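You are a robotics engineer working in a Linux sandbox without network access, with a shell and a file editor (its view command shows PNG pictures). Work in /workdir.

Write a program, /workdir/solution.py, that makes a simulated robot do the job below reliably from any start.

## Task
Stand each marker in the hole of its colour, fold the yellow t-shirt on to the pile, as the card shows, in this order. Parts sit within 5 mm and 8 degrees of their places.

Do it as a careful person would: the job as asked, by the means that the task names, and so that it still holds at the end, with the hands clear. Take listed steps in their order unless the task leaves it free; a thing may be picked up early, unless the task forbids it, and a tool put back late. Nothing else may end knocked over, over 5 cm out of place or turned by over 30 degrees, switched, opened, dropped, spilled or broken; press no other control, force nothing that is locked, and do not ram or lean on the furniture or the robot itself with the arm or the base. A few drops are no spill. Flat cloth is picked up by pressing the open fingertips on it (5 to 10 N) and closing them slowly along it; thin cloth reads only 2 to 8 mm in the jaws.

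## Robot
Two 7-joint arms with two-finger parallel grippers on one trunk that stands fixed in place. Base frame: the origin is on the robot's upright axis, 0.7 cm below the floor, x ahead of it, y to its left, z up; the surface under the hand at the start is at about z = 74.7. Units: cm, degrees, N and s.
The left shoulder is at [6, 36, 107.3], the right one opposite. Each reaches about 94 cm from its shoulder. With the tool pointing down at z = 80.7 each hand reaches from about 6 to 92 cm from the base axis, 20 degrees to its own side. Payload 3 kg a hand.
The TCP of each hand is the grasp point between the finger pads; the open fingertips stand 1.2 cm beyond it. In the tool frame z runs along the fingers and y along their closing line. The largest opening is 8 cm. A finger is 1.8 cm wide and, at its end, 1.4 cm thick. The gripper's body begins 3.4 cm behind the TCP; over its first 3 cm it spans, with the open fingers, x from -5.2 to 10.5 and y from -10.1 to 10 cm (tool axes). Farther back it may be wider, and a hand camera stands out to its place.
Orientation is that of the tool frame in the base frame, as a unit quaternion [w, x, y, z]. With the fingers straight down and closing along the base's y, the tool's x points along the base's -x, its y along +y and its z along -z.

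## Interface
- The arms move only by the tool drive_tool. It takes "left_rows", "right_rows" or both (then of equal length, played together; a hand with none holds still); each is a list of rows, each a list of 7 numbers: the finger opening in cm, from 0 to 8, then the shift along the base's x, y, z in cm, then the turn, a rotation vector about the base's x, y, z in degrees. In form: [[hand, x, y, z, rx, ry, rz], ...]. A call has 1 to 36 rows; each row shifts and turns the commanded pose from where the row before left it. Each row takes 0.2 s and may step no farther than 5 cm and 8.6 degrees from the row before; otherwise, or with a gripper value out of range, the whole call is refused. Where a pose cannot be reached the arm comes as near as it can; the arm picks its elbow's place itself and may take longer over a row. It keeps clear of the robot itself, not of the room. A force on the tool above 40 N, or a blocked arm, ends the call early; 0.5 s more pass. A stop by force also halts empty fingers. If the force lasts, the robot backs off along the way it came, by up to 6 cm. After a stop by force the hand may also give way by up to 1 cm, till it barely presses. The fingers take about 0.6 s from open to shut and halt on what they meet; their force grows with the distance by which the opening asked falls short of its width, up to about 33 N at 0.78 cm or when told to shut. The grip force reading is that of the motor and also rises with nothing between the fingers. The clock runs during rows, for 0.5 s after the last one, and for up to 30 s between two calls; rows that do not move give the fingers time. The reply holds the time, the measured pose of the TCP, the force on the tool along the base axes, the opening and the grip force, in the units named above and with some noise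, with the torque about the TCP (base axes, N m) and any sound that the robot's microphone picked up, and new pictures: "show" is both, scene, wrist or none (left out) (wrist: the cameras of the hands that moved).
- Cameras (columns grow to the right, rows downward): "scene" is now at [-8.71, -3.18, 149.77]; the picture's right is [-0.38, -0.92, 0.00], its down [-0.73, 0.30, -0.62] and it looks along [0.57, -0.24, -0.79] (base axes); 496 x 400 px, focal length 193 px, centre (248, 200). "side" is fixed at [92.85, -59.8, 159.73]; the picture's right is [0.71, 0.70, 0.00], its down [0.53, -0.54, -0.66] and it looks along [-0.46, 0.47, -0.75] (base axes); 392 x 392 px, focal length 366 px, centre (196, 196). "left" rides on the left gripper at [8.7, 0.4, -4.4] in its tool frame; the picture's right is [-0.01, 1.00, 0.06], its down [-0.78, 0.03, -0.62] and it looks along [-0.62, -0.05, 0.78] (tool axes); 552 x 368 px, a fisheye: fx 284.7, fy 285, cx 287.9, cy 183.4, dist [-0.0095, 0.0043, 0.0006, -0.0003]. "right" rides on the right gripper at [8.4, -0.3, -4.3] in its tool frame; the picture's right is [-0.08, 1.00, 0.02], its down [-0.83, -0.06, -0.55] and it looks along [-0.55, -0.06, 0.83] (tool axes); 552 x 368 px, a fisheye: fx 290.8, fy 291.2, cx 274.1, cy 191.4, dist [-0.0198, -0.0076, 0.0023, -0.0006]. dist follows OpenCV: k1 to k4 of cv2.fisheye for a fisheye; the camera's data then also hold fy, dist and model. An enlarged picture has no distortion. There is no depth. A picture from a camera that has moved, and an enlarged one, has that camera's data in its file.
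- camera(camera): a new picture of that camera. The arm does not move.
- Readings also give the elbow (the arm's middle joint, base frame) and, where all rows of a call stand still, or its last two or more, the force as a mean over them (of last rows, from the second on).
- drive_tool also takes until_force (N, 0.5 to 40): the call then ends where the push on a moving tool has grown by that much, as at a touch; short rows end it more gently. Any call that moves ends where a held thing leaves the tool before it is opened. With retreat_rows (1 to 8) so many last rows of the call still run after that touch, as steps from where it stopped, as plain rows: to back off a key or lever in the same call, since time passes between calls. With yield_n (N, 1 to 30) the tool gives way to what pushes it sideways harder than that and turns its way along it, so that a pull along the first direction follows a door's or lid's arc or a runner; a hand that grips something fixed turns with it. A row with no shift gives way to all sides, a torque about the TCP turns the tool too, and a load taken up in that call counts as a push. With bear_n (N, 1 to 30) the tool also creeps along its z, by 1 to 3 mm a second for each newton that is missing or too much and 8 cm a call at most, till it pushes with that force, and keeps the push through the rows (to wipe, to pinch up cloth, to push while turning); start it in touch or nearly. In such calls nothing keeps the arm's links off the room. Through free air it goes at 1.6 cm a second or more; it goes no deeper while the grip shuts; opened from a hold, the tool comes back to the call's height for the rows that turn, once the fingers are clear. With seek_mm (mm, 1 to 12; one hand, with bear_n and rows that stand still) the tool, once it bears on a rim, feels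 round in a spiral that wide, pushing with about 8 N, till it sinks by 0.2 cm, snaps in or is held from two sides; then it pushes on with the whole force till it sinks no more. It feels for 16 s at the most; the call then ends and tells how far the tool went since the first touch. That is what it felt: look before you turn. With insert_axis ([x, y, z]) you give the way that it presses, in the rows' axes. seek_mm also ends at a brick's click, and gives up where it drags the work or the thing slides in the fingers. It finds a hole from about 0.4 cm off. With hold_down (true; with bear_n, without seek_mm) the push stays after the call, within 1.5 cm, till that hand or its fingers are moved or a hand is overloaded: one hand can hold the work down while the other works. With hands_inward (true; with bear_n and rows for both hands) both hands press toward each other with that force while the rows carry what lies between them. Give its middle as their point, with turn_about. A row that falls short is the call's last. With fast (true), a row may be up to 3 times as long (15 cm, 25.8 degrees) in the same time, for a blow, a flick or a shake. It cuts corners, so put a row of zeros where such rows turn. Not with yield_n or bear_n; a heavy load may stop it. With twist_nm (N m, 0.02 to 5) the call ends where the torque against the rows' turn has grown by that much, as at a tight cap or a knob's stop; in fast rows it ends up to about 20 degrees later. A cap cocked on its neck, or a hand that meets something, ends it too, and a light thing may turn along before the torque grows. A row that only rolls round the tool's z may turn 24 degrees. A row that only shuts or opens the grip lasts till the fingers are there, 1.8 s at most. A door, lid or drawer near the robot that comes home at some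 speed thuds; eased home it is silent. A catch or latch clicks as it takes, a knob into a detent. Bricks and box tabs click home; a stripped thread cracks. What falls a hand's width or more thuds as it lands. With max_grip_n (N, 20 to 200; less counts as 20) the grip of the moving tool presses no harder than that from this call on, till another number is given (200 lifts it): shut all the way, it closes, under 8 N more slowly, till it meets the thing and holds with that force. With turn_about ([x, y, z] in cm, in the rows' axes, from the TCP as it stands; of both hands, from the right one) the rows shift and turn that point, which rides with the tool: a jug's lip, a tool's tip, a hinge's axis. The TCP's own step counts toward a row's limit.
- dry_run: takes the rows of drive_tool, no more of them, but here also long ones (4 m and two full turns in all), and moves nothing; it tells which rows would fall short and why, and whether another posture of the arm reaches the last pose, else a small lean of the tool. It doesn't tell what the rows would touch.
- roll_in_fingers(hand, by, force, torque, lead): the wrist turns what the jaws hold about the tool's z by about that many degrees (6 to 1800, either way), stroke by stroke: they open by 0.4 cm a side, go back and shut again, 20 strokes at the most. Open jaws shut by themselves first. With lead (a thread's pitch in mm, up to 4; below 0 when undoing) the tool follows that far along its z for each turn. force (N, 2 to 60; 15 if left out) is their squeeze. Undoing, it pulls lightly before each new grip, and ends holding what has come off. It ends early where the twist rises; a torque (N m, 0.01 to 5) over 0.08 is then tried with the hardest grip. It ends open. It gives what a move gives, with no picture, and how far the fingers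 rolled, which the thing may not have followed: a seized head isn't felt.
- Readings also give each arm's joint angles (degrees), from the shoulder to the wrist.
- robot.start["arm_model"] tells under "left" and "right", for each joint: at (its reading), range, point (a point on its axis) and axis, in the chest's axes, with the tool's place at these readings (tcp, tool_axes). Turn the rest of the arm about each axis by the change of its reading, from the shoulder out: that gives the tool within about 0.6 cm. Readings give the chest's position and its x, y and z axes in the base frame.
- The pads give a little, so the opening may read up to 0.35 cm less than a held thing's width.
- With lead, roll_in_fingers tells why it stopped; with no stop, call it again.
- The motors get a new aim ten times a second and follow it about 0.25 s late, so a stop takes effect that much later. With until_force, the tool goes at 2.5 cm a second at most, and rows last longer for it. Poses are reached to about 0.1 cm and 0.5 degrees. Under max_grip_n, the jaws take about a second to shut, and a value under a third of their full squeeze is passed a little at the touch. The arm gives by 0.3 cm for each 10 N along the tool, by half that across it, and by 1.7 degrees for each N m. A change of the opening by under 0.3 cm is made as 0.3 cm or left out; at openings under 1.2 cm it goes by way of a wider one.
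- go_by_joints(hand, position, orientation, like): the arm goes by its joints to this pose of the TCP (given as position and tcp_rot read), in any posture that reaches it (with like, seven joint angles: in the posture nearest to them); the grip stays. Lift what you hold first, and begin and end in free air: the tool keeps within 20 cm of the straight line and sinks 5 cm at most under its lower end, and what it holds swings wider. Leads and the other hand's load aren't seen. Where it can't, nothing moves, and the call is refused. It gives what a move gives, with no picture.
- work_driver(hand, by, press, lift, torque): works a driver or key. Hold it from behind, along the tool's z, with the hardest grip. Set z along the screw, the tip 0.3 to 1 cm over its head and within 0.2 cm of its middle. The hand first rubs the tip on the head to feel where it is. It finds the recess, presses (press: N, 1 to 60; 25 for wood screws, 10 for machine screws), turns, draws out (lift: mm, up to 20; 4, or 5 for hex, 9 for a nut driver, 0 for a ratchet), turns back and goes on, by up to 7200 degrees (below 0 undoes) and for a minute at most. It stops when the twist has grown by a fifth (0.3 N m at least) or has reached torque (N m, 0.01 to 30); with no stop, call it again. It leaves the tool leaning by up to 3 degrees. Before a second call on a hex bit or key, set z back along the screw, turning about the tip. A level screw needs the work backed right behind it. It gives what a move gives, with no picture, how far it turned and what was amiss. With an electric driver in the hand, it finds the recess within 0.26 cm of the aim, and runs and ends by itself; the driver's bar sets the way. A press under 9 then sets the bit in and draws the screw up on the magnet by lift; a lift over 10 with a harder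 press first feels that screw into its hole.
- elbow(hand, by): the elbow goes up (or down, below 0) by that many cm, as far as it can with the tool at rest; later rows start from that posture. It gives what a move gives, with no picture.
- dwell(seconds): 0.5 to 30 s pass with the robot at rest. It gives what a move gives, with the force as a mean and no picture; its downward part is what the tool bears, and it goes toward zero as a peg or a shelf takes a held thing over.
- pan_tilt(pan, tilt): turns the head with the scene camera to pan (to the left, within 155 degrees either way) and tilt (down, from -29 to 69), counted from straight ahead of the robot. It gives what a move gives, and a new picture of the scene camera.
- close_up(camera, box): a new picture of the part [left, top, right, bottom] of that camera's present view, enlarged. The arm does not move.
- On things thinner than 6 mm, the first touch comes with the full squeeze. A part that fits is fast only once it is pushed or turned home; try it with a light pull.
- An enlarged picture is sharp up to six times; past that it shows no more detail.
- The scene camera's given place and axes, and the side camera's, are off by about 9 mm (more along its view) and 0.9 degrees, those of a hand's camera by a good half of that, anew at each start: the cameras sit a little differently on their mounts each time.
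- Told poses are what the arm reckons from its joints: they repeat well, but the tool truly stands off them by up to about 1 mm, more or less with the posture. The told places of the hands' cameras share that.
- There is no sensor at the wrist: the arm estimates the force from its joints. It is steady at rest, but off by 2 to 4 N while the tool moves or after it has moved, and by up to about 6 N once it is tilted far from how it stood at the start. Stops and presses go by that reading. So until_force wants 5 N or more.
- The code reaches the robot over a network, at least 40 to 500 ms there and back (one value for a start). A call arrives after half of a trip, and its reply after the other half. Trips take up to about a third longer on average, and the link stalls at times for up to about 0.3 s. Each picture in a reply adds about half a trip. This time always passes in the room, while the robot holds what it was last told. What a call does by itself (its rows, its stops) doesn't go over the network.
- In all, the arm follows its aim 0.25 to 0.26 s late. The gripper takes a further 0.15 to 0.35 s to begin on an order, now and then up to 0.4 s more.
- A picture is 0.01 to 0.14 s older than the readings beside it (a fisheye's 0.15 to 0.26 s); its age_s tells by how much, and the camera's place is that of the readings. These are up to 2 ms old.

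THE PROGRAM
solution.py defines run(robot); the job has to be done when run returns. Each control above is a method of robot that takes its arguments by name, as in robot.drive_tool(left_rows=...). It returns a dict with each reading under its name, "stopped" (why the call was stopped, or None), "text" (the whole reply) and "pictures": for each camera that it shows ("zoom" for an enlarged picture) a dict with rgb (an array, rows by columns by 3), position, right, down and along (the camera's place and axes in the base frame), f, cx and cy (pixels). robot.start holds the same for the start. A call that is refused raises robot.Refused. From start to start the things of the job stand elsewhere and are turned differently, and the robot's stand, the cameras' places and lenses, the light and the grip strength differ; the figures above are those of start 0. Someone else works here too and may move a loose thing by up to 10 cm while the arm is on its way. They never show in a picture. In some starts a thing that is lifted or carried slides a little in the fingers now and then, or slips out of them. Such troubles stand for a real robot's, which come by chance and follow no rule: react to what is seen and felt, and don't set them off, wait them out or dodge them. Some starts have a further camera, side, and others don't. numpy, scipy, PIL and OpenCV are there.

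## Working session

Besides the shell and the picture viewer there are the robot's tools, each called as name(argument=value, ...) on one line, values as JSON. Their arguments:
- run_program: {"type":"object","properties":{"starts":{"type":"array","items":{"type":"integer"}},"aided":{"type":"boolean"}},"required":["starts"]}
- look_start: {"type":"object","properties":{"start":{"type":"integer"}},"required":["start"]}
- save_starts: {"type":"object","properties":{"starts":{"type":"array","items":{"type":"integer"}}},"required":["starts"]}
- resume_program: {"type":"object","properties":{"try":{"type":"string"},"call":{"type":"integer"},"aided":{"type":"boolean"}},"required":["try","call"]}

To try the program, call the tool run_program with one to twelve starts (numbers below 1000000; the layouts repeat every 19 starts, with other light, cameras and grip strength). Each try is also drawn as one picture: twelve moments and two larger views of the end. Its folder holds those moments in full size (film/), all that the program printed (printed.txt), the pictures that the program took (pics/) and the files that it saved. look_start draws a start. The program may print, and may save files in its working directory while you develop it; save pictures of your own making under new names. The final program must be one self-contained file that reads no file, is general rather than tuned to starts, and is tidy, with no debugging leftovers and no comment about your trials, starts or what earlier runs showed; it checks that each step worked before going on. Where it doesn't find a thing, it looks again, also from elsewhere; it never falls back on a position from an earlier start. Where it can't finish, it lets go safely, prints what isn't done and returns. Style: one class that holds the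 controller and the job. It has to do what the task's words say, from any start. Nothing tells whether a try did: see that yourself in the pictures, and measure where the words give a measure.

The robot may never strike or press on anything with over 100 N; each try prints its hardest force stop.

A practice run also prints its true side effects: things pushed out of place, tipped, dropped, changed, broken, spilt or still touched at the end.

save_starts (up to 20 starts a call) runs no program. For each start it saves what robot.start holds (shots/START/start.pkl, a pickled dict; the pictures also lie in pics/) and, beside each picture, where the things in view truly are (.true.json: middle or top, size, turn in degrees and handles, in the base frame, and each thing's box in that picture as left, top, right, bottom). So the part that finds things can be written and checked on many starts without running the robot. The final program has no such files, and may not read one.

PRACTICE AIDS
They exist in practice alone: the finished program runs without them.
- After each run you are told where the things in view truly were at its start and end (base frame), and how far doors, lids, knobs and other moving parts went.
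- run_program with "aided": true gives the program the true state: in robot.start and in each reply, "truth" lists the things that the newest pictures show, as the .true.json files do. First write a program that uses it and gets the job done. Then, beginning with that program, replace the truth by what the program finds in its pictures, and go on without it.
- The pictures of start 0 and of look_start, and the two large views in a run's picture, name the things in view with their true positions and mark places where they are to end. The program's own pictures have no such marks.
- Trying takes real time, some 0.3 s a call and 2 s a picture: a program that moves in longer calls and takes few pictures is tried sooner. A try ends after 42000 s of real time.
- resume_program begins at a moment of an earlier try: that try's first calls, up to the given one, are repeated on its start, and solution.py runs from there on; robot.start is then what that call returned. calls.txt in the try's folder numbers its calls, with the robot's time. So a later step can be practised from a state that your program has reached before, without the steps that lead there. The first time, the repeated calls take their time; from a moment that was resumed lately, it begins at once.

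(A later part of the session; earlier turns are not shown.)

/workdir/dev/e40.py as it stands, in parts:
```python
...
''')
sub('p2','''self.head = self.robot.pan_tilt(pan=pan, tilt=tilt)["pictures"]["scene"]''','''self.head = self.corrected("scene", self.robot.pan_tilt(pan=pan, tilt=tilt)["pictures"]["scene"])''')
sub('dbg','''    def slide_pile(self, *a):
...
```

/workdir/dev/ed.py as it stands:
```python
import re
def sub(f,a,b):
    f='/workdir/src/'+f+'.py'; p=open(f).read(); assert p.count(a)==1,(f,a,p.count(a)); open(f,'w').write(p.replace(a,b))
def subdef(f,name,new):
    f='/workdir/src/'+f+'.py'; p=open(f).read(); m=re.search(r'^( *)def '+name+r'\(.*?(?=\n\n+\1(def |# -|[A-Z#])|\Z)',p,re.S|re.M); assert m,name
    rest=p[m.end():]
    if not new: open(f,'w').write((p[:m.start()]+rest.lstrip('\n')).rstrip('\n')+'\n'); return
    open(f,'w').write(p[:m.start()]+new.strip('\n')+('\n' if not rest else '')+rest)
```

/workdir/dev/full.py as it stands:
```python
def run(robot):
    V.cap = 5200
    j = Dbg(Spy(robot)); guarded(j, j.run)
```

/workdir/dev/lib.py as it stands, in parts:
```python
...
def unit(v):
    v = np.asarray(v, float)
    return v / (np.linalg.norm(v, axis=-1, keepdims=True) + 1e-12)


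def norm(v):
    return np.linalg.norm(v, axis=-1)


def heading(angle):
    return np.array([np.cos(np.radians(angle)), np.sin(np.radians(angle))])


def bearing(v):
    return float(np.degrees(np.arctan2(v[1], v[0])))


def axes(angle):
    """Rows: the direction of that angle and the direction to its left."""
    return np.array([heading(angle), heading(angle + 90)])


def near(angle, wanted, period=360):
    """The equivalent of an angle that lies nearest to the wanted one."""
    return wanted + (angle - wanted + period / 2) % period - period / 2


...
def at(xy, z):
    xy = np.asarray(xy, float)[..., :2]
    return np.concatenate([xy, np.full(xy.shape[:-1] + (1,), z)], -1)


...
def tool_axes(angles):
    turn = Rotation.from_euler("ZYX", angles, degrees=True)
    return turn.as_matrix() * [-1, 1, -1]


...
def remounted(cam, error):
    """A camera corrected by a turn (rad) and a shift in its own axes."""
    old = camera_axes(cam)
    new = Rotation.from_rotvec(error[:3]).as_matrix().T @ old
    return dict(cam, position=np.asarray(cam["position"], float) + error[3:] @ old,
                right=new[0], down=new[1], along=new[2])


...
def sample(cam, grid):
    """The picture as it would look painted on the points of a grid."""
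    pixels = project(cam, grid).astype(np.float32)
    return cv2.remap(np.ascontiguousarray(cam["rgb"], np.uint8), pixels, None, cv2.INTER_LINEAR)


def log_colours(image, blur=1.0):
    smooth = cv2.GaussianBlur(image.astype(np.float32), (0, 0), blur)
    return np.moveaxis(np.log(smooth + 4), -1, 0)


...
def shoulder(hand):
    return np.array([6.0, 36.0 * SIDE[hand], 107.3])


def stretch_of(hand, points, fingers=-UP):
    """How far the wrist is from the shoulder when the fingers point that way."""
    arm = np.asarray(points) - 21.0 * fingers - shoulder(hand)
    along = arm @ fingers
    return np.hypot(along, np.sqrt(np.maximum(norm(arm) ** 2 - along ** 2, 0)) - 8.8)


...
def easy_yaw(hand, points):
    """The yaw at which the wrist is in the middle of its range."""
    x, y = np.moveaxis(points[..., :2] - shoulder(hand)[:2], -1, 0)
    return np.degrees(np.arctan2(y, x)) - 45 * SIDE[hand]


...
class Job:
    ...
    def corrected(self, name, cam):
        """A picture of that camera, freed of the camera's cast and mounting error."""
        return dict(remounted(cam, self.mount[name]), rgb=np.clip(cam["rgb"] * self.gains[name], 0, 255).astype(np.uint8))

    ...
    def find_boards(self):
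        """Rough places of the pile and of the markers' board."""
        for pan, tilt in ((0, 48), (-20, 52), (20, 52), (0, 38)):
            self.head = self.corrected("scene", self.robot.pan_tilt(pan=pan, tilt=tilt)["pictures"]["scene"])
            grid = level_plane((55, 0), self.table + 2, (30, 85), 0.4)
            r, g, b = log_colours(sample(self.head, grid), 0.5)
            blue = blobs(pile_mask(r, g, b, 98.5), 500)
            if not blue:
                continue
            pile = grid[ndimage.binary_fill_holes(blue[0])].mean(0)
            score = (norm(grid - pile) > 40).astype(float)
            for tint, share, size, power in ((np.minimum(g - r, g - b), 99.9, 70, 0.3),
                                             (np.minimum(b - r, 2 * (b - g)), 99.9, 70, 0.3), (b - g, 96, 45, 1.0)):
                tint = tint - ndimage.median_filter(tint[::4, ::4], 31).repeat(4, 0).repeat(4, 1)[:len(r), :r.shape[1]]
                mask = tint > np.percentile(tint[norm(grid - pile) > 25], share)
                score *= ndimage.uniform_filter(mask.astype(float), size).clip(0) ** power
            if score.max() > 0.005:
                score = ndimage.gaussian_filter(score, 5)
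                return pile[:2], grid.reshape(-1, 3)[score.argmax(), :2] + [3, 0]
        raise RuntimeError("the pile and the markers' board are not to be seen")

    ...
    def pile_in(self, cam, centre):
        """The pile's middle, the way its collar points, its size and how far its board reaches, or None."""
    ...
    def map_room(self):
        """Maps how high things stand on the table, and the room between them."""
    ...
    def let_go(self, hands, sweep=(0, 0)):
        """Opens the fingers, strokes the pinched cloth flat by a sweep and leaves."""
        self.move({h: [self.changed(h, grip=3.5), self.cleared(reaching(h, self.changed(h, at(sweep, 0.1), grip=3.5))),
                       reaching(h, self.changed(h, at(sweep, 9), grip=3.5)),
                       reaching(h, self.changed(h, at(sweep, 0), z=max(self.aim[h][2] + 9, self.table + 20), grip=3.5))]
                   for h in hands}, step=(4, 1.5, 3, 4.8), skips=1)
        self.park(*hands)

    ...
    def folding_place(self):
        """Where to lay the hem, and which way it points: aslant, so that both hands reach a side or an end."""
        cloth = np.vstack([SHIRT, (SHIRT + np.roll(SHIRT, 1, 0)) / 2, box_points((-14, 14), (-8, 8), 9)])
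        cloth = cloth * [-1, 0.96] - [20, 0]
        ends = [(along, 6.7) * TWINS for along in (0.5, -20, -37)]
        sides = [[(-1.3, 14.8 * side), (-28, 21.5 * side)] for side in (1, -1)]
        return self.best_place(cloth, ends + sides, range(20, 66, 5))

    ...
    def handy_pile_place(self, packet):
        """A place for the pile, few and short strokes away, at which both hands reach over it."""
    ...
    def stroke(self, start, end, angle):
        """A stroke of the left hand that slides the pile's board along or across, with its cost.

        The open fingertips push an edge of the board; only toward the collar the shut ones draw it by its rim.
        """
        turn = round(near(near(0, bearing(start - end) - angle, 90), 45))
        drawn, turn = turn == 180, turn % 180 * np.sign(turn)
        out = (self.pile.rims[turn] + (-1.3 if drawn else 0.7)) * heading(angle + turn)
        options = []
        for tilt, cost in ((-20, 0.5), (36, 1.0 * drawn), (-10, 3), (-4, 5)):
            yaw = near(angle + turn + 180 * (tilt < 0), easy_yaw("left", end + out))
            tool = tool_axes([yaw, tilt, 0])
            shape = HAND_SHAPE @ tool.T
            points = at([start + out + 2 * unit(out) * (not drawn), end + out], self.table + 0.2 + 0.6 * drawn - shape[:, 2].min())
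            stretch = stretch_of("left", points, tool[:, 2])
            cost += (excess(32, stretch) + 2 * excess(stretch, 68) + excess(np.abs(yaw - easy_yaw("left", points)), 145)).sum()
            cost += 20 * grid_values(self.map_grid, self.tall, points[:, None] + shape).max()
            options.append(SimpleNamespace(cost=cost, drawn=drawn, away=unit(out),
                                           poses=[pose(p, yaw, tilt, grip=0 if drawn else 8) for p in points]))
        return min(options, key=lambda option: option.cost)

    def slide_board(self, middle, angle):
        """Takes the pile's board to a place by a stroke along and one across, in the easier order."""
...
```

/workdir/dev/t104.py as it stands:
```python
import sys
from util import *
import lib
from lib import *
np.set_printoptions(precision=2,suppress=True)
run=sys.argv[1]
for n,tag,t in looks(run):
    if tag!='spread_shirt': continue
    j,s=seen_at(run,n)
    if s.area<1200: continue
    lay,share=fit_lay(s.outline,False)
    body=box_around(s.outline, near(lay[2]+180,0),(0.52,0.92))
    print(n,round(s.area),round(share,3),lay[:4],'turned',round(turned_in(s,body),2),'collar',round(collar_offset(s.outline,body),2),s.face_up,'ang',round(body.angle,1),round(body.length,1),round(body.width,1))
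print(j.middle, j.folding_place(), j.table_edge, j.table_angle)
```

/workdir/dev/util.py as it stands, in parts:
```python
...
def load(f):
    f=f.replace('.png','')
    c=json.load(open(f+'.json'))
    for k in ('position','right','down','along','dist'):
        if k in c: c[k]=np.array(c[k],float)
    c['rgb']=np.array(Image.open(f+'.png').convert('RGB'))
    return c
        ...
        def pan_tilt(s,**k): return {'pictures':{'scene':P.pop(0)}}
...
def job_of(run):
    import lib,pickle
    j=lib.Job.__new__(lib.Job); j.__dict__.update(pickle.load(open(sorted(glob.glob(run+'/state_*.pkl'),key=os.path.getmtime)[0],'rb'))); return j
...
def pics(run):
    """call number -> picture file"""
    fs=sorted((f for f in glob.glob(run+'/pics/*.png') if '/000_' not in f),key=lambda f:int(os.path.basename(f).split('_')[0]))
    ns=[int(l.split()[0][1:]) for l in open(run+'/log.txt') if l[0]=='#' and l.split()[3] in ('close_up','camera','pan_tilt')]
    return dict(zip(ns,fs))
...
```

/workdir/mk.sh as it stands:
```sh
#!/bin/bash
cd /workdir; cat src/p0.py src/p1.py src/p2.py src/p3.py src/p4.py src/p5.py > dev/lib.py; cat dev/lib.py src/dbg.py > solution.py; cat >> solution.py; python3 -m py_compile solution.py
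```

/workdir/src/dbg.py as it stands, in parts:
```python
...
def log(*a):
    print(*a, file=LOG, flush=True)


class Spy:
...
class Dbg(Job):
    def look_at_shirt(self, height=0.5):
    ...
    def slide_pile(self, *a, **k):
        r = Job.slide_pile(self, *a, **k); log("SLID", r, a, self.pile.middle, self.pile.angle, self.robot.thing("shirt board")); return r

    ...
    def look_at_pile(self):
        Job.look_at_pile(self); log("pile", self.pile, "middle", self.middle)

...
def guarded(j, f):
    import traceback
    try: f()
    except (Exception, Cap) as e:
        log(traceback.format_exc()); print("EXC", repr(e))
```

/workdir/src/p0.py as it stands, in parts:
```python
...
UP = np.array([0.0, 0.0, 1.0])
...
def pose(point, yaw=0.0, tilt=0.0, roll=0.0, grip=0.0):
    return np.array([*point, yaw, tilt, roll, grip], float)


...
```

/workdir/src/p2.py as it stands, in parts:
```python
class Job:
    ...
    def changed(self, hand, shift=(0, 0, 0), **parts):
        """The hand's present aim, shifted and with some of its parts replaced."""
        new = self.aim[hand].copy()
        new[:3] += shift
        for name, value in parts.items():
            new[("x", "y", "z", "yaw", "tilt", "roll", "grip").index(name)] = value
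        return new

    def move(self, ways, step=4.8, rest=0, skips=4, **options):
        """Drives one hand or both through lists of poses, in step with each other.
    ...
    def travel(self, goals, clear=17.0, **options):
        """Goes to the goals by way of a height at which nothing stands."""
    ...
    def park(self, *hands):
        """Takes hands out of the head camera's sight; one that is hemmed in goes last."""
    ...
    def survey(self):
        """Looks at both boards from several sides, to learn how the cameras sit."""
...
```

```bash
cd /workdir/dev; cat > e41.py <<'E'
from ed import *
sub('p2','''self.head = self.corrected("scene", self.robot.pan_tilt(pan=pan, tilt=tilt)["pictures"]["scene"])''','''self.head = self.robot.pan_tilt(pan=pan, tilt=tilt)["pictures"]["scene"]''')
sub('p2','''log_colours(sample(self.head, grid), 0.5)''','''log_colours(sample(self.corrected("scene", self.head), grid), 0.5)''')
sub('p5','''        turn = round(near(near(0, bearing(start - end) - angle, 90), 45))
        drawn, turn = turn == 180, turn % 180 * np.sign(turn)
''','''        ahead, left = np.round(unit(end - start) @ axes(angle).T)
        drawn, turn = ahead > 0, -90 * int(left)
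''')
E
python3 e41.py; cd ..; ./mk.sh < dev/full.py; cd dev; cat > t41.py <<'E'
from util import *
import lib
from lib import *
np.set_printoptions(precision=1,suppress=True)
for n in range(19):
    run=sorted(r for r in glob.glob('/workdir/runs/0[23]*_start*') if int(r.split('start')[1])%19==n and glob.glob(r+'/state_*'))[-1]
    j=job_of(run); P=pics(run)
    first=min(int(f.split('_')[-1][:-4]) for f in glob.glob(run+'/state_*'))
    k=[int(l.split()[0][1:]) for l in open(run+'/log.txt') if l[0]=='#' and 'camera' in l and 'from_above' in l]; k=max(x for x in k if x<first)
    j.pile=j.pile_in(remounted(load(P[k]),j.mount['left']),j.pile.middle); j.map_room()
    end,facing=j.folding_place()
    packet=SimpleNamespace(middle=end-29.5*heading(facing),angle=facing,length=22,width=18)
    pl=j.handy_pile_place(packet); a=j.pile.angle
    far=lambda m:norm(at(m+[13,-8]@axes(a),j.table+28.6)-shoulder('right'))
    print(n,'pile',j.pile.middle,round(a),np.array(list(j.pile.rims.values())),'hem',end,facing,'sleeve',end+np.array([-28,21.5])@axes(facing),'packet',packet.middle,'reach %.1f'%far(j.pile.middle))
    if norm(pl-j.pile.middle)>1:
        print('    ->',pl,(pl-j.pile.middle)@axes(a).T,'reach %.1f'%far(pl))
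        def come(g):
            g=g['left']; st=sys._getframe(1).f_locals['stroke']; print('       ',st.drawn,round(st.cost,1),g,st.poses[1][:2],np.array([stretch_of('left',p[:3],tool_axes(p[3:6])[:,2]) for p in st.poses]),'twist %.0f'%(g[3]-easy_yaw('left',g))); j.aim={'left':g}; return True
        j.come_to=come; j.move=lambda *a,**k:True
        home=j.pile.middle; j.slide_board(pl,a); j.pile.middle=pl; j.slide_board(home,a)
E
python3 t41.py; python3 t104.py ../runs/034_start104
```

```text
0 pile [45.6 28.1] -18 [14.3 10.6 10.4] hem [53.3  9.6] 65 sleeve [22.  -6.7] packet [ 40.9 -17.1] reach 72.2
1 pile [46.6 18.2] 29 [13.2 10.3 10.3] hem [60.7 -6.2] 20 sleeve [27.   4.4] packet [ 32.9 -16.3] reach 77.5
2 pile [49.8 36.7] 0 [12.8 11.7 10.8] hem [62.9  4.9] 20 sleeve [29.2 15.5] packet [35.1 -5.2] reach 86.3
3 pile [57.6 29.2] -17 [13.7 11.2 10.9] hem [57.5 12.8] 60 sleeve [24.9 -0.7] packet [ 42.8 -12.8] reach 81.9
4 pile [60.3 35.2] -16 [13.4 11.3 10.8] hem [54.7 14.4] 65 sleeve [23.4 -1.9] packet [ 42.3 -12.3] reach 88.2
5 pile [48.5 54.5] 34 [13.  11.7 11.2] hem [58.8 13.7] 35 sleeve [23.6 15.3] packet [34.7 -3.2] reach 108.0
    -> [48.  30.1] [-14. -20.] reach 88.0
        False 0.0 [61.6 63.2 75.  33.7 36.   0.   8. ] [48.3 54.4] [67.8 52.1] twist 53
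        False 9.1 [ 28.9  58.7  74.9 -56.3 -20.    0.    8. ] [41.1 40.4] [28.  27.4] twist -56
        False 0.0 [ 55.6  18.6  75.  -56.3  36.    0.    8. ] [43.4 36.9] [56.4 39.1] twist 8
        True 0.5 [  46.6   53.2   76.1 -146.3  -20.     0.     0. ] [58.3 61. ] [43.9 57.5] twist -124
6 pile [65.7 50.2] 18 [12.9 11.2 10.5] hem [68.7 12.7] 25 sleeve [34.2 20.3] packet [41.9  0.2] reach 111.5
    -> [53.1 31.3] [-18. -14.] reach 89.0
        False 9.6 [  80.5   55.2   75.8 -161.6   -4.     0.     8. ] [61.5 48.8] [70.3 50.6] twist -131
        False 0.0 [ 44.2  57.7  76.  108.4  36.    0.    8. ] [49.3 42.6] [41.2 37.1] twist 124
        False 0.0 [ 57.2  18.7  76.  -71.6  36.    0.    8. ] [52.2 33.9] [55.4 45.1] twist -8
        True 3.9 [  59.6   48.2   77.1 -161.6  -10.     0.     0. ] [76.7 53.9] [50.7 68.4] twist -129
7 pile [42.3 43. ] 24 [13.5 10.4 10.1] hem [55.9 18.8] 55 sleeve [22.2  8.2] packet [38.9 -5.3] reach 92.8
    -> [47.7 31.2] [ -0. -13.] reach 86.7
        False 4.0 [ 36.9  55.   76.2 -65.6 -20.    0.    8. ] [43.1 41.3] [30.9 29.7] twist -52
        False 0.0 [ 53.   19.5  76.2 -65.6  36.    0.    8. ] [46.8 33.2] [52.3 41.4] twist -1
8 pile [50.6 31. ] 2 [13.5 10.7 10.2] hem [60.7  8.4] 50 sleeve [26.2  0.8] packet [ 41.7 -14.2] reach 83.1
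9 pile [64.1 28.7] -14 [12.3 10.1  9.9] hem [58.9  9.6] 65 sleeve [27.6 -6.7] packet [ 46.5 -17.2] reach 87.5
10 pile [56.8 30.8] 32 [13.9 10.4 10.1] hem [52.9 13.2] 65 sleeve [21.6 -3.1] packet [ 40.5 -13.6] reach 94.2
    -> [46.6 24.4] [-12.   0.] reach 82.5
        False 0.5 [  70.8   39.6   75.1 -148.   -20.     0.     8. ] [58.9 32.2] [63.7 51.6] twist -106
        True 0.5 [  57.2   31.1   76.3 -148.   -20.     0.     0. ] [67.4 37.5] [49.8 60. ] twist -98
11 pile [57.  19.2] -18 [14.1 11.4 10.9] hem [51.9  4.3] 65 sleeve [ 20.6 -12. ] packet [ 39.5 -22.4] reach 74.9
12 pile [58.4 20.9] 14 [12.9 11.2 10.5] hem [69.9 -4.3] 20 sleeve [36.2  6.3] packet [ 42.1 -14.4] reach 85.1
13 pile [51.7 38.6] 27 [13.8 10.7 10.3] hem [54.1 17.5] 65 sleeve [22.8  1.2] packet [41.7 -9.3] reach 95.4
    -> [44.5 35. ] [-8. -0.] reach 88.1
        False 0.0 [66.4 45.9 75.  26.6 36.   0.   8. ] [57.5 41.5] [66.7 57.2] twist 62
        True 0.5 [  55.7   40.6   76.2 -153.4  -20.     0.     0. ] [62.9 44.1] [49.2 56.7] twist -114
14 pile [39.8 35.1] -7 [14.  10.   9.9] hem [53.7 15.1] 65 sleeve [22.4 -1.1] packet [ 41.3 -11.6] reach 76.8
15 pile [56.3 18.8] 4 [13.5 10.9 10.6] hem [59.3  1.9] 65 sleeve [ 28.  -14.4] packet [ 46.9 -24.8] reach 79.9
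16 pile [57.7 59.3] -25 [13.2 10.  10. ] hem [66.3 17.2] 25 sleeve [31.8 24.9] packet [39.5  4.7] reach 102.3
    -> [48.9 40.2] [ -0. -21.] reach 81.8
        False 0.5 [  63.    70.8   75.9 -114.6  -20.     0.     8. ] [53.4 49.9] [65.1 46.8] twist -101
        False 0.4 [  43.6   28.6   75.9 -114.6   36.     0.     8. ] [53.2 49.5] [31.6 37.3] twist -59
17 pile [57.2 57.7] -22 [14.4 11.  10.5] hem [69.1 12.7] 20 sleeve [35.4 23.4] packet [41.3  2.6] reach 101.4
    -> [51.9 44.7] [ -0. -14.] reach 87.9
        False 0.5 [  62.4   70.4   74.9 -112.1  -20.     0.     8. ] [56.3 55.6] [64.3 51.7] twist -99
        False 0.0 [  46.9   32.4   75.  -112.1   36.     0.     8. ] [53.  47.3] [33.8 37.5] twist -62
18 pile [58.6 39.4] -15 [13.9 10.5 10.2] hem [55.5 21.9] 65 sleeve [24.2  5.6] packet [43.1 -4.9] reach 90.2
    -> [56.  29.7] [ -0. -10.] reach 81.6
        False 0.0 [62.  52.1 75.6 74.9 36.   0.   8. ] [58.9 40.5] [58.5 51.5] twist 104
        False 0.0 [  52.6   17.3   75.6 -105.1   36.     0.     8. ] [55.8 28.9] [46.3 43.7] twist -38
178 1421 0.965 [  51.15   -8.07 -115.28    1.02] turned -0.53 collar -1.5 False ang 64.7 43.6 31.5
188 1419 0.949 [  50.56   -8.25 -116.64    1.02] turned -0.22 collar -1.5 False ang 62.9 44.6 31.4
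198 1426 0.944 [  50.13   -8.05 -115.91    1.03] turned -0.44 collar -1.2 False ang 63.6 44.3 31.9
218 1484 0.952 [  50.62   -9.09 -114.25    1.04] turned -0.51 collar -0.0 False ang 66.2 44.1 32.1
227 1442 0.941 [  50.7    -7.97 -114.61    1.03] turned -0.13 collar -0.8 False ang 65.9 44.6 32.1
237 1441 0.937 [  49.68   -7.97 -115.89    1.03] turned -0.19 collar -0.9 False ang 65.1 44.4 32.2
256 1451 0.937 [  50.65   -9.27 -114.72    1.03] turned -0.86 collar 0.2 False ang 67.3 44.2 32.3
266 1438 0.937 [  50.23   -8.29 -114.79    1.03] turned -0.5 collar -0.3 False ang 65.2 44.2 32.1
276 1449 0.935 [  50.34   -8.09 -114.88    1.03] turned -0.53 collar -0.4 False ang 66.1 44.3 32.6
296 1468 0.936 [  51.24   -9.63 -113.98    1.04] turned -0.35 collar -0.9 False ang 67.0 44.6 32.5
305 1428 0.936 [  49.44   -8.15 -115.86    1.03] turned -0.16 collar -1.2 False ang 64.1 44.4 31.9
320 1457 0.932 [  49.8    -8.14 -115.02    1.04] turned -0.19 collar -1.2 False ang 65.5 44.8 32.5
[55.   -8.71] (array([58.92,  9.56]), 65) [31.3  0. ] -7.5
```

```bash
cd /workdir; cat > dev/slide.py <<'E'
def run(robot):
    j = Dbg(Spy(robot))
    def go():
        j.survey(); j.look_at_pile(); j.park()
        end,facing=j.folding_place()
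        packet=SimpleNamespace(middle=end-29.5*heading(facing),angle=facing,length=22,width=18)
        s=j.look_at_shirt()
        g=pose(at(s.middle,j.table+2.2),90,grip=8)
        j.travel({'right':g}); j.move({'right':j.changed('right',grip=0)},rest=2)
        to=packet.middle+[3,-5]
        j.move({'right':[j.changed('right',6*UP),pose(at(to,j.table+6),90)]}); j.let_go(['right'])
        home=(j.pile.middle,j.pile.angle); pl=j.handy_pile_place(packet)
        j.slide_pile(pl,j.pile.angle,within=2); j.look_at_pile(); j.slide_pile(*home); j.look_at_pile(); j.park()
    guarded(j, go)
E
./mk.sh < dev/slide.py
```

```text
(no output)
```

run_program(starts=[100,101,102,105,108,111,112,113,115], aided=true)

```text
start 100: the program ran to its end; ended at 240 s after 89 calls; force stops 4, the hardest at 49 N; side effects: tee pile was pushed out of place; picture: runs/039_start100/film.png
truly, at the start (base frame, cm): fabric marker middle [47.0, -20.9, 74.5], turned -138.0 degrees; fabric marker middle [52.1, -19.6, 74.5], turned -166.0 degrees; fabric marker middle [41.2, -21.1, 74.5], turned 24.0 degrees; yellow t-shirt middle [39.0, 18.2, 76.5], its own corners (two of the hem, then the upper outer ends) [[42.5, 23.3, 73.4], [38.1, 17.0, 74.8], [30.2, 23.1, 73.7], [48.8, 11.9, 73.4]], the middle of its top edge [31.4, 20.5, 73.4], 19% lying open; folding card middle [86.7, 20.4, 86.5], turned -83.0 degrees; marker board middle [50.5, -19.6, 73.6], turned -86.0 degrees; marker stand middle [59.8, -19.0, 75.8], turned -86.0 degrees
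truly, at the end (base frame, cm): fabric marker middle [47.0, -20.9, 74.5], turned -138.0 degrees; fabric marker middle [52.1, -19.6, 74.5], turned -166.0 degrees; fabric marker middle [41.2, -21.1, 74.5], turned 24.0 degrees; yellow t-shirt middle [36.5, -5.3, 76.4], its own corners (two of the hem, then the upper outer ends) [[40.0, -2.4, 73.4], [36.6, -8.4, 75.8], [30.8, 2.3, 73.4], [46.9, -7.5, 73.4]], the middle of its top edge [29.2, -2.2, 73.4], 17% lying open; folded t-shirt middle [41.3, 49.3, 76.5]

start 101: the program ran to its end; ended at 226 s after 91 calls; force stops 4, the hardest at 50 N; side effects: none; picture: runs/039_start101/film.png
truly, at the start (base frame, cm): fabric marker middle [48.9, -24.5, 75.6], turned 7.0 degrees; fabric marker middle [55.2, -24.5, 75.6], turned -24.0 degrees; fabric marker middle [43.5, -22.9, 75.6], turned -7.0 degrees; yellow t-shirt middle [54.6, 16.4, 77.5], its own corners (two of the hem, then the upper outer ends) [[46.7, 16.6, 74.5], [54.0, 16.9, 74.4], [58.7, 6.2, 74.4], [49.8, 24.5, 74.4]], the middle of its top edge [62.8, 13.5, 74.8], 20% lying open; marker board middle [53.0, -23.6, 74.6], turned -95.0 degrees; marker stand middle [61.8, -24.5, 76.9], turned -95.0 degrees; folded t-shirt middle [65.7, 50.2, 77.9]; folded t-shirt middle [65.9, 50.6, 75.9]
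truly, at the end (base frame, cm): fabric marker middle [48.9, -24.5, 75.6], turned 7.0 degrees; fabric marker middle [55.2, -24.5, 75.6], turned -24.0 degrees; fabric marker middle [43.5, -22.9, 75.6], turned -7.0 degrees; yellow t-shirt middle [38.4, -20.2, 77.1], its own corners (two of the hem, then the upper outer ends) [[31.0, -18.5, 74.8], [39.1, -22.0, 74.6], [45.1, -27.7, 75.0], [32.5, -15.8, 74.4]], the middle of its top edge [42.0, -15.0, 75.1], 25% lying open

start 102: the program ran to its end; ended at 106 s after 55 calls; force stops 0; side effects: none; picture: runs/039_start102/film.png
truly, at the start (base frame, cm): fabric marker middle [49.2, -30.8, 75.8], turned -165.0 degrees; fabric marker middle [54.1, -30.8, 75.8], turned 19.0 degrees; fabric marker middle [44.1, -32.2, 75.8], turned 23.0 degrees; yellow t-shirt middle [48.2, 5.6, 77.3], its own corners (two of the hem, then the upper outer ends) [[51.8, 7.5, 74.6], [44.4, 8.2, 74.6], [37.7, 5.0, 74.6], [50.6, -2.3, 74.6]], the middle of its top edge [39.8, 2.6, 75.6], 22% lying open; marker board middle [52.7, -31.7, 74.8], turned -84.0 degrees; marker stand middle [61.9, -30.6, 77.3], turned -84.0 degrees; folded t-shirt middle [42.6, 42.9, 78.0]; folded t-shirt middle [42.7, 43.3, 76.0]
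truly, at the end (base frame, cm): fabric marker middle [49.2, -30.8, 75.8], turned -165.0 degrees; fabric marker middle [54.1, -30.8, 75.8], turned 19.0 degrees; fabric marker middle [44.1, -32.2, 75.8], turned 23.0 degrees; yellow t-shirt middle [42.1, -9.6, 77.5], its own corners (two of the hem, then the upper outer ends) [[46.4, -6.1, 74.6], [40.0, -5.9, 74.6], [35.5, -4.6, 74.6], [45.4, -16.4, 74.6]], the middle of its top edge [34.9, -11.3, 75.0], 19% lying open; folded t-shirt middle [43.5, 43.1, 78.0]

start 105: the program ran to its end; ended at 132 s after 57 calls; force stops 0; side effects: none; picture: runs/039_start105/film.png
truly, at the start (base frame, cm): fabric marker middle [43.3, -42.3, 74.7], turned -3.0 degrees; fabric marker middle [48.3, -42.9, 74.7], turned 14.0 degrees; fabric marker middle [37.1, -43.6, 74.7], turned -168.0 degrees; yellow t-shirt middle [44.8, -1.6, 76.6], its own corners (two of the hem, then the upper outer ends) [[36.9, -2.1, 73.5], [44.1, -1.2, 73.5], [49.7, -11.5, 73.5], [39.3, 6.1, 73.5]], the middle of its top edge [53.2, -3.9, 73.9], 20% lying open; marker board middle [46.8, -42.3, 73.7], turned -84.0 degrees; marker stand middle [55.7, -41.4, 76.2], turned -84.0 degrees
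truly, at the end (base frame, cm): fabric marker middle [43.3, -42.3, 74.7], turned -3.0 degrees; fabric marker middle [48.3, -42.9, 74.7], turned 14.0 degrees; fabric marker middle [37.1, -43.6, 74.7], turned -168.0 degrees; yellow t-shirt middle [40.3, -24.6, 75.7], its own corners (two of the hem, then the upper outer ends) [[33.8, -26.4, 73.5], [38.3, -27.6, 73.6], [44.5, -35.9, 75.2], [33.8, -17.1, 73.5]], the middle of its top edge [45.6, -26.0, 74.0], 23% lying open

start 108: the program ran to its end; ended at 127 s after 56 calls; force stops 0; side effects: none; picture: runs/039_start108/film.png
truly, at the start (base frame, cm): fabric marker middle [43.6, -36.3, 74.6], turned -7.0 degrees; fabric marker middle [49.8, -38.3, 74.6], turned 167.0 degrees; fabric marker middle [39.1, -37.1, 74.6], turned -22.0 degrees; yellow t-shirt middle [44.5, 3.3, 76.5], its own corners (two of the hem, then the upper outer ends) [[36.7, 2.2, 73.4], [43.8, 3.7, 73.4], [50.1, -6.2, 73.4], [38.5, 10.5, 73.4]], the middle of its top edge [53.0, 1.7, 73.8], 20% lying open; marker board middle [48.9, -36.9, 73.6], turned -95.0 degrees; folding card middle [89.4, -2.7, 86.5], turned -97.0 degrees; marker stand middle [58.0, -37.6, 75.9], turned -95.0 degrees
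truly, at the end (base frame, cm): fabric marker middle [43.6, -36.3, 74.6], turned -7.0 degrees; fabric marker middle [49.8, -38.3, 74.6], turned 167.0 degrees; fabric marker middle [39.1, -37.1, 74.6], turned -22.0 degrees; yellow t-shirt middle [43.5, -17.7, 76.5], its own corners (two of the hem, then the upper outer ends) [[35.2, -24.3, 73.4], [45.7, -18.4, 77.1], [52.8, -18.3, 73.4], [36.3, -9.7, 73.4]], the middle of its top edge [51.6, -15.8, 73.4], 22% lying open

start 111: the program ran to its end; ended at 124 s after 57 calls; force stops 0; side effects: none; picture: runs/039_start111/film.png
truly, at the start (base frame, cm): fabric marker middle [50.7, -14.0, 75.5], turned 173.0 degrees; fabric marker middle [54.9, -13.1, 75.5], turned -15.0 degrees; fabric marker middle [45.8, -12.6, 75.5], turned -28.0 degrees; yellow t-shirt middle [45.5, 23.6, 77.2], its own corners (two of the hem, then the upper outer ends) [[56.4, 24.9, 74.4], [49.1, 25.4, 74.3], [46.4, 18.3, 74.3], [42.8, 15.2, 74.3]], the middle of its top edge [37.3, 20.4, 74.3], 23% lying open; marker stand middle [63.5, -13.5, 76.9], turned -92.0 degrees; marker board middle [54.4, -13.2, 74.5], turned -92.0 degrees; tea towel middle [70.1, -54.5, 75.9], its own corners [[58.6, -58.9, 74.3], [67.3, -53.9, 74.3], [78.1, -60.5, 74.3], [67.2, -44.2, 74.3]], 24% lying open; folding card middle [92.9, 23.0, 87.5], turned -85.0 degrees
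truly, at the end (base frame, cm): fabric marker middle [50.7, -14.0, 75.5], turned 173.0 degrees; fabric marker middle [54.9, -13.1, 75.5], turned -15.0 degrees; fabric marker middle [45.8, -12.6, 75.5], turned -28.0 degrees; yellow t-shirt middle [42.3, 0.0, 76.9], its own corners (two of the hem, then the upper outer ends) [[52.2, 1.5, 74.4], [44.5, 1.6, 74.4], [43.5, -5.7, 75.3], [42.0, -1.4, 74.7]], the middle of its top edge [34.5, -2.1, 74.4], 20% lying open

start 112: the program ran to its end; ended at 138 s after 57 calls; force stops 0; side effects: none; picture: runs/039_start112/film.png
truly, at the start (base frame, cm): fabric marker middle [48.6, -16.5, 74.6], turned -164.0 degrees; fabric marker middle [53.7, -14.5, 74.6], turned 14.0 degrees; fabric marker middle [43.9, -14.2, 74.6], turned 5.0 degrees; yellow t-shirt middle [53.7, 24.0, 76.4], its own corners (two of the hem, then the upper outer ends) [[61.6, 23.6, 73.4], [54.4, 23.5, 73.4], [49.9, 34.3, 73.4], [58.3, 15.7, 73.4]], the middle of its top edge [45.6, 27.1, 73.8], 20% lying open; marker board middle [52.4, -15.6, 73.6], turned -95.0 degrees; marker stand middle [61.5, -16.3, 76.0], turned -95.0 degrees; tea towel middle [64.3, -58.1, 75.0], its own corners [[52.2, -61.0, 73.4], [61.5, -57.1, 73.4], [71.3, -65.1, 73.4], [62.7, -47.5, 73.4]], 24% lying open
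truly, at the end (base frame, cm): fabric marker middle [48.6, -16.5, 74.6], turned -164.0 degrees; fabric marker middle [53.7, -14.5, 74.6], turned 14.0 degrees; fabric marker middle [43.9, -14.2, 74.6], turned 5.0 degrees; yellow t-shirt middle [44.7, -1.8, 76.3], its own corners (two of the hem, then the upper outer ends) [[49.4, -2.0, 73.8], [44.7, -2.1, 75.6], [43.0, 8.6, 73.4], [51.1, -4.8, 73.4]], the middle of its top edge [39.1, 3.4, 73.4], 16% lying open

start 113: the program ran to its end; ended at 118 s after 55 calls; force stops 0; side effects: none; picture: runs/039_start113/film.png
truly, at the start (base frame, cm): fabric marker middle [43.8, -33.4, 75.2], turned 12.0 degrees; fabric marker middle [47.7, -32.0, 75.2], turned 17.0 degrees; fabric marker middle [37.4, -33.1, 75.2], turned 3.0 degrees; yellow t-shirt middle [45.6, 7.0, 77.1], its own corners (two of the hem, then the upper outer ends) [[53.6, 6.3, 74.0], [43.0, 6.4, 76.2], [38.0, 12.4, 74.4], [50.9, -1.8, 74.0]], the middle of its top edge [37.2, 9.6, 74.1], 20% lying open; marker stand middle [55.9, -32.1, 76.6], turned -84.0 degrees; marker board middle [46.7, -33.1, 74.2], turned -84.0 degrees; tea towel middle [62.1, -75.0, 75.6], its own corners [[50.4, -78.7, 74.0], [59.4, -74.2, 74.0], [69.7, -81.5, 74.0], [59.9, -64.6, 74.0]], 24% lying open
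truly, at the end (base frame, cm): fabric marker middle [43.8, -33.4, 75.2], turned 12.0 degrees; fabric marker middle [47.7, -32.0, 75.2], turned 17.0 degrees; fabric marker middle [37.4, -33.1, 75.2], turned 3.0 degrees; yellow t-shirt middle [45.1, -9.0, 76.7], its own corners (two of the hem, then the upper outer ends) [[48.9, -9.5, 74.0], [44.0, -10.3, 76.6], [38.1, -3.2, 74.0], [49.8, -15.1, 74.0]], the middle of its top edge [37.6, -5.9, 74.2], 18% lying open

start 115: the program ran to its end; ended at 86 s after 41 calls; force stops 0; side effects: none; picture: runs/039_start115/film.png
truly, at the start (base frame, cm): fabric marker middle [43.0, -49.9, 75.1], turned 23.0 degrees; fabric marker middle [47.5, -49.5, 75.1], turned 10.0 degrees; fabric marker middle [37.3, -51.4, 75.1], turned 26.0 degrees; yellow t-shirt middle [49.2, -9.8, 76.8], its own corners (two of the hem, then the upper outer ends) [[42.9, -15.3, 73.9], [47.8, -16.2, 74.6], [52.6, -17.2, 73.8], [41.6, -9.6, 73.8]], the middle of its top edge [54.4, -10.2, 73.9], 18% lying open; marker board middle [47.2, -50.6, 74.0], turned -84.0 degrees; marker stand middle [56.5, -49.7, 76.6], turned -84.0 degrees; folded t-shirt middle [46.8, 17.9, 77.3]; folded t-shirt middle [46.9, 18.3, 75.3]; shirt board middle [46.5, 18.1, 74.0], turned -61.0 degrees; folding card middle [87.4, -11.8, 87.0], turned -93.0 degrees
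truly, at the end (base frame, cm): fabric marker middle [43.0, -49.9, 75.1], turned 23.0 degrees; fabric marker middle [47.5, -49.5, 75.1], turned 10.0 degrees; fabric marker middle [37.3, -51.4, 75.1], turned 26.0 degrees; yellow t-shirt middle [34.7, -20.5, 77.0], its own corners (two of the hem, then the upper outer ends) [[31.0, -27.0, 73.9], [34.6, -25.8, 74.7], [38.0, -28.5, 73.8], [31.3, -18.9, 73.8]], the middle of its top edge [37.5, -21.0, 74.0], 17% lying open
```

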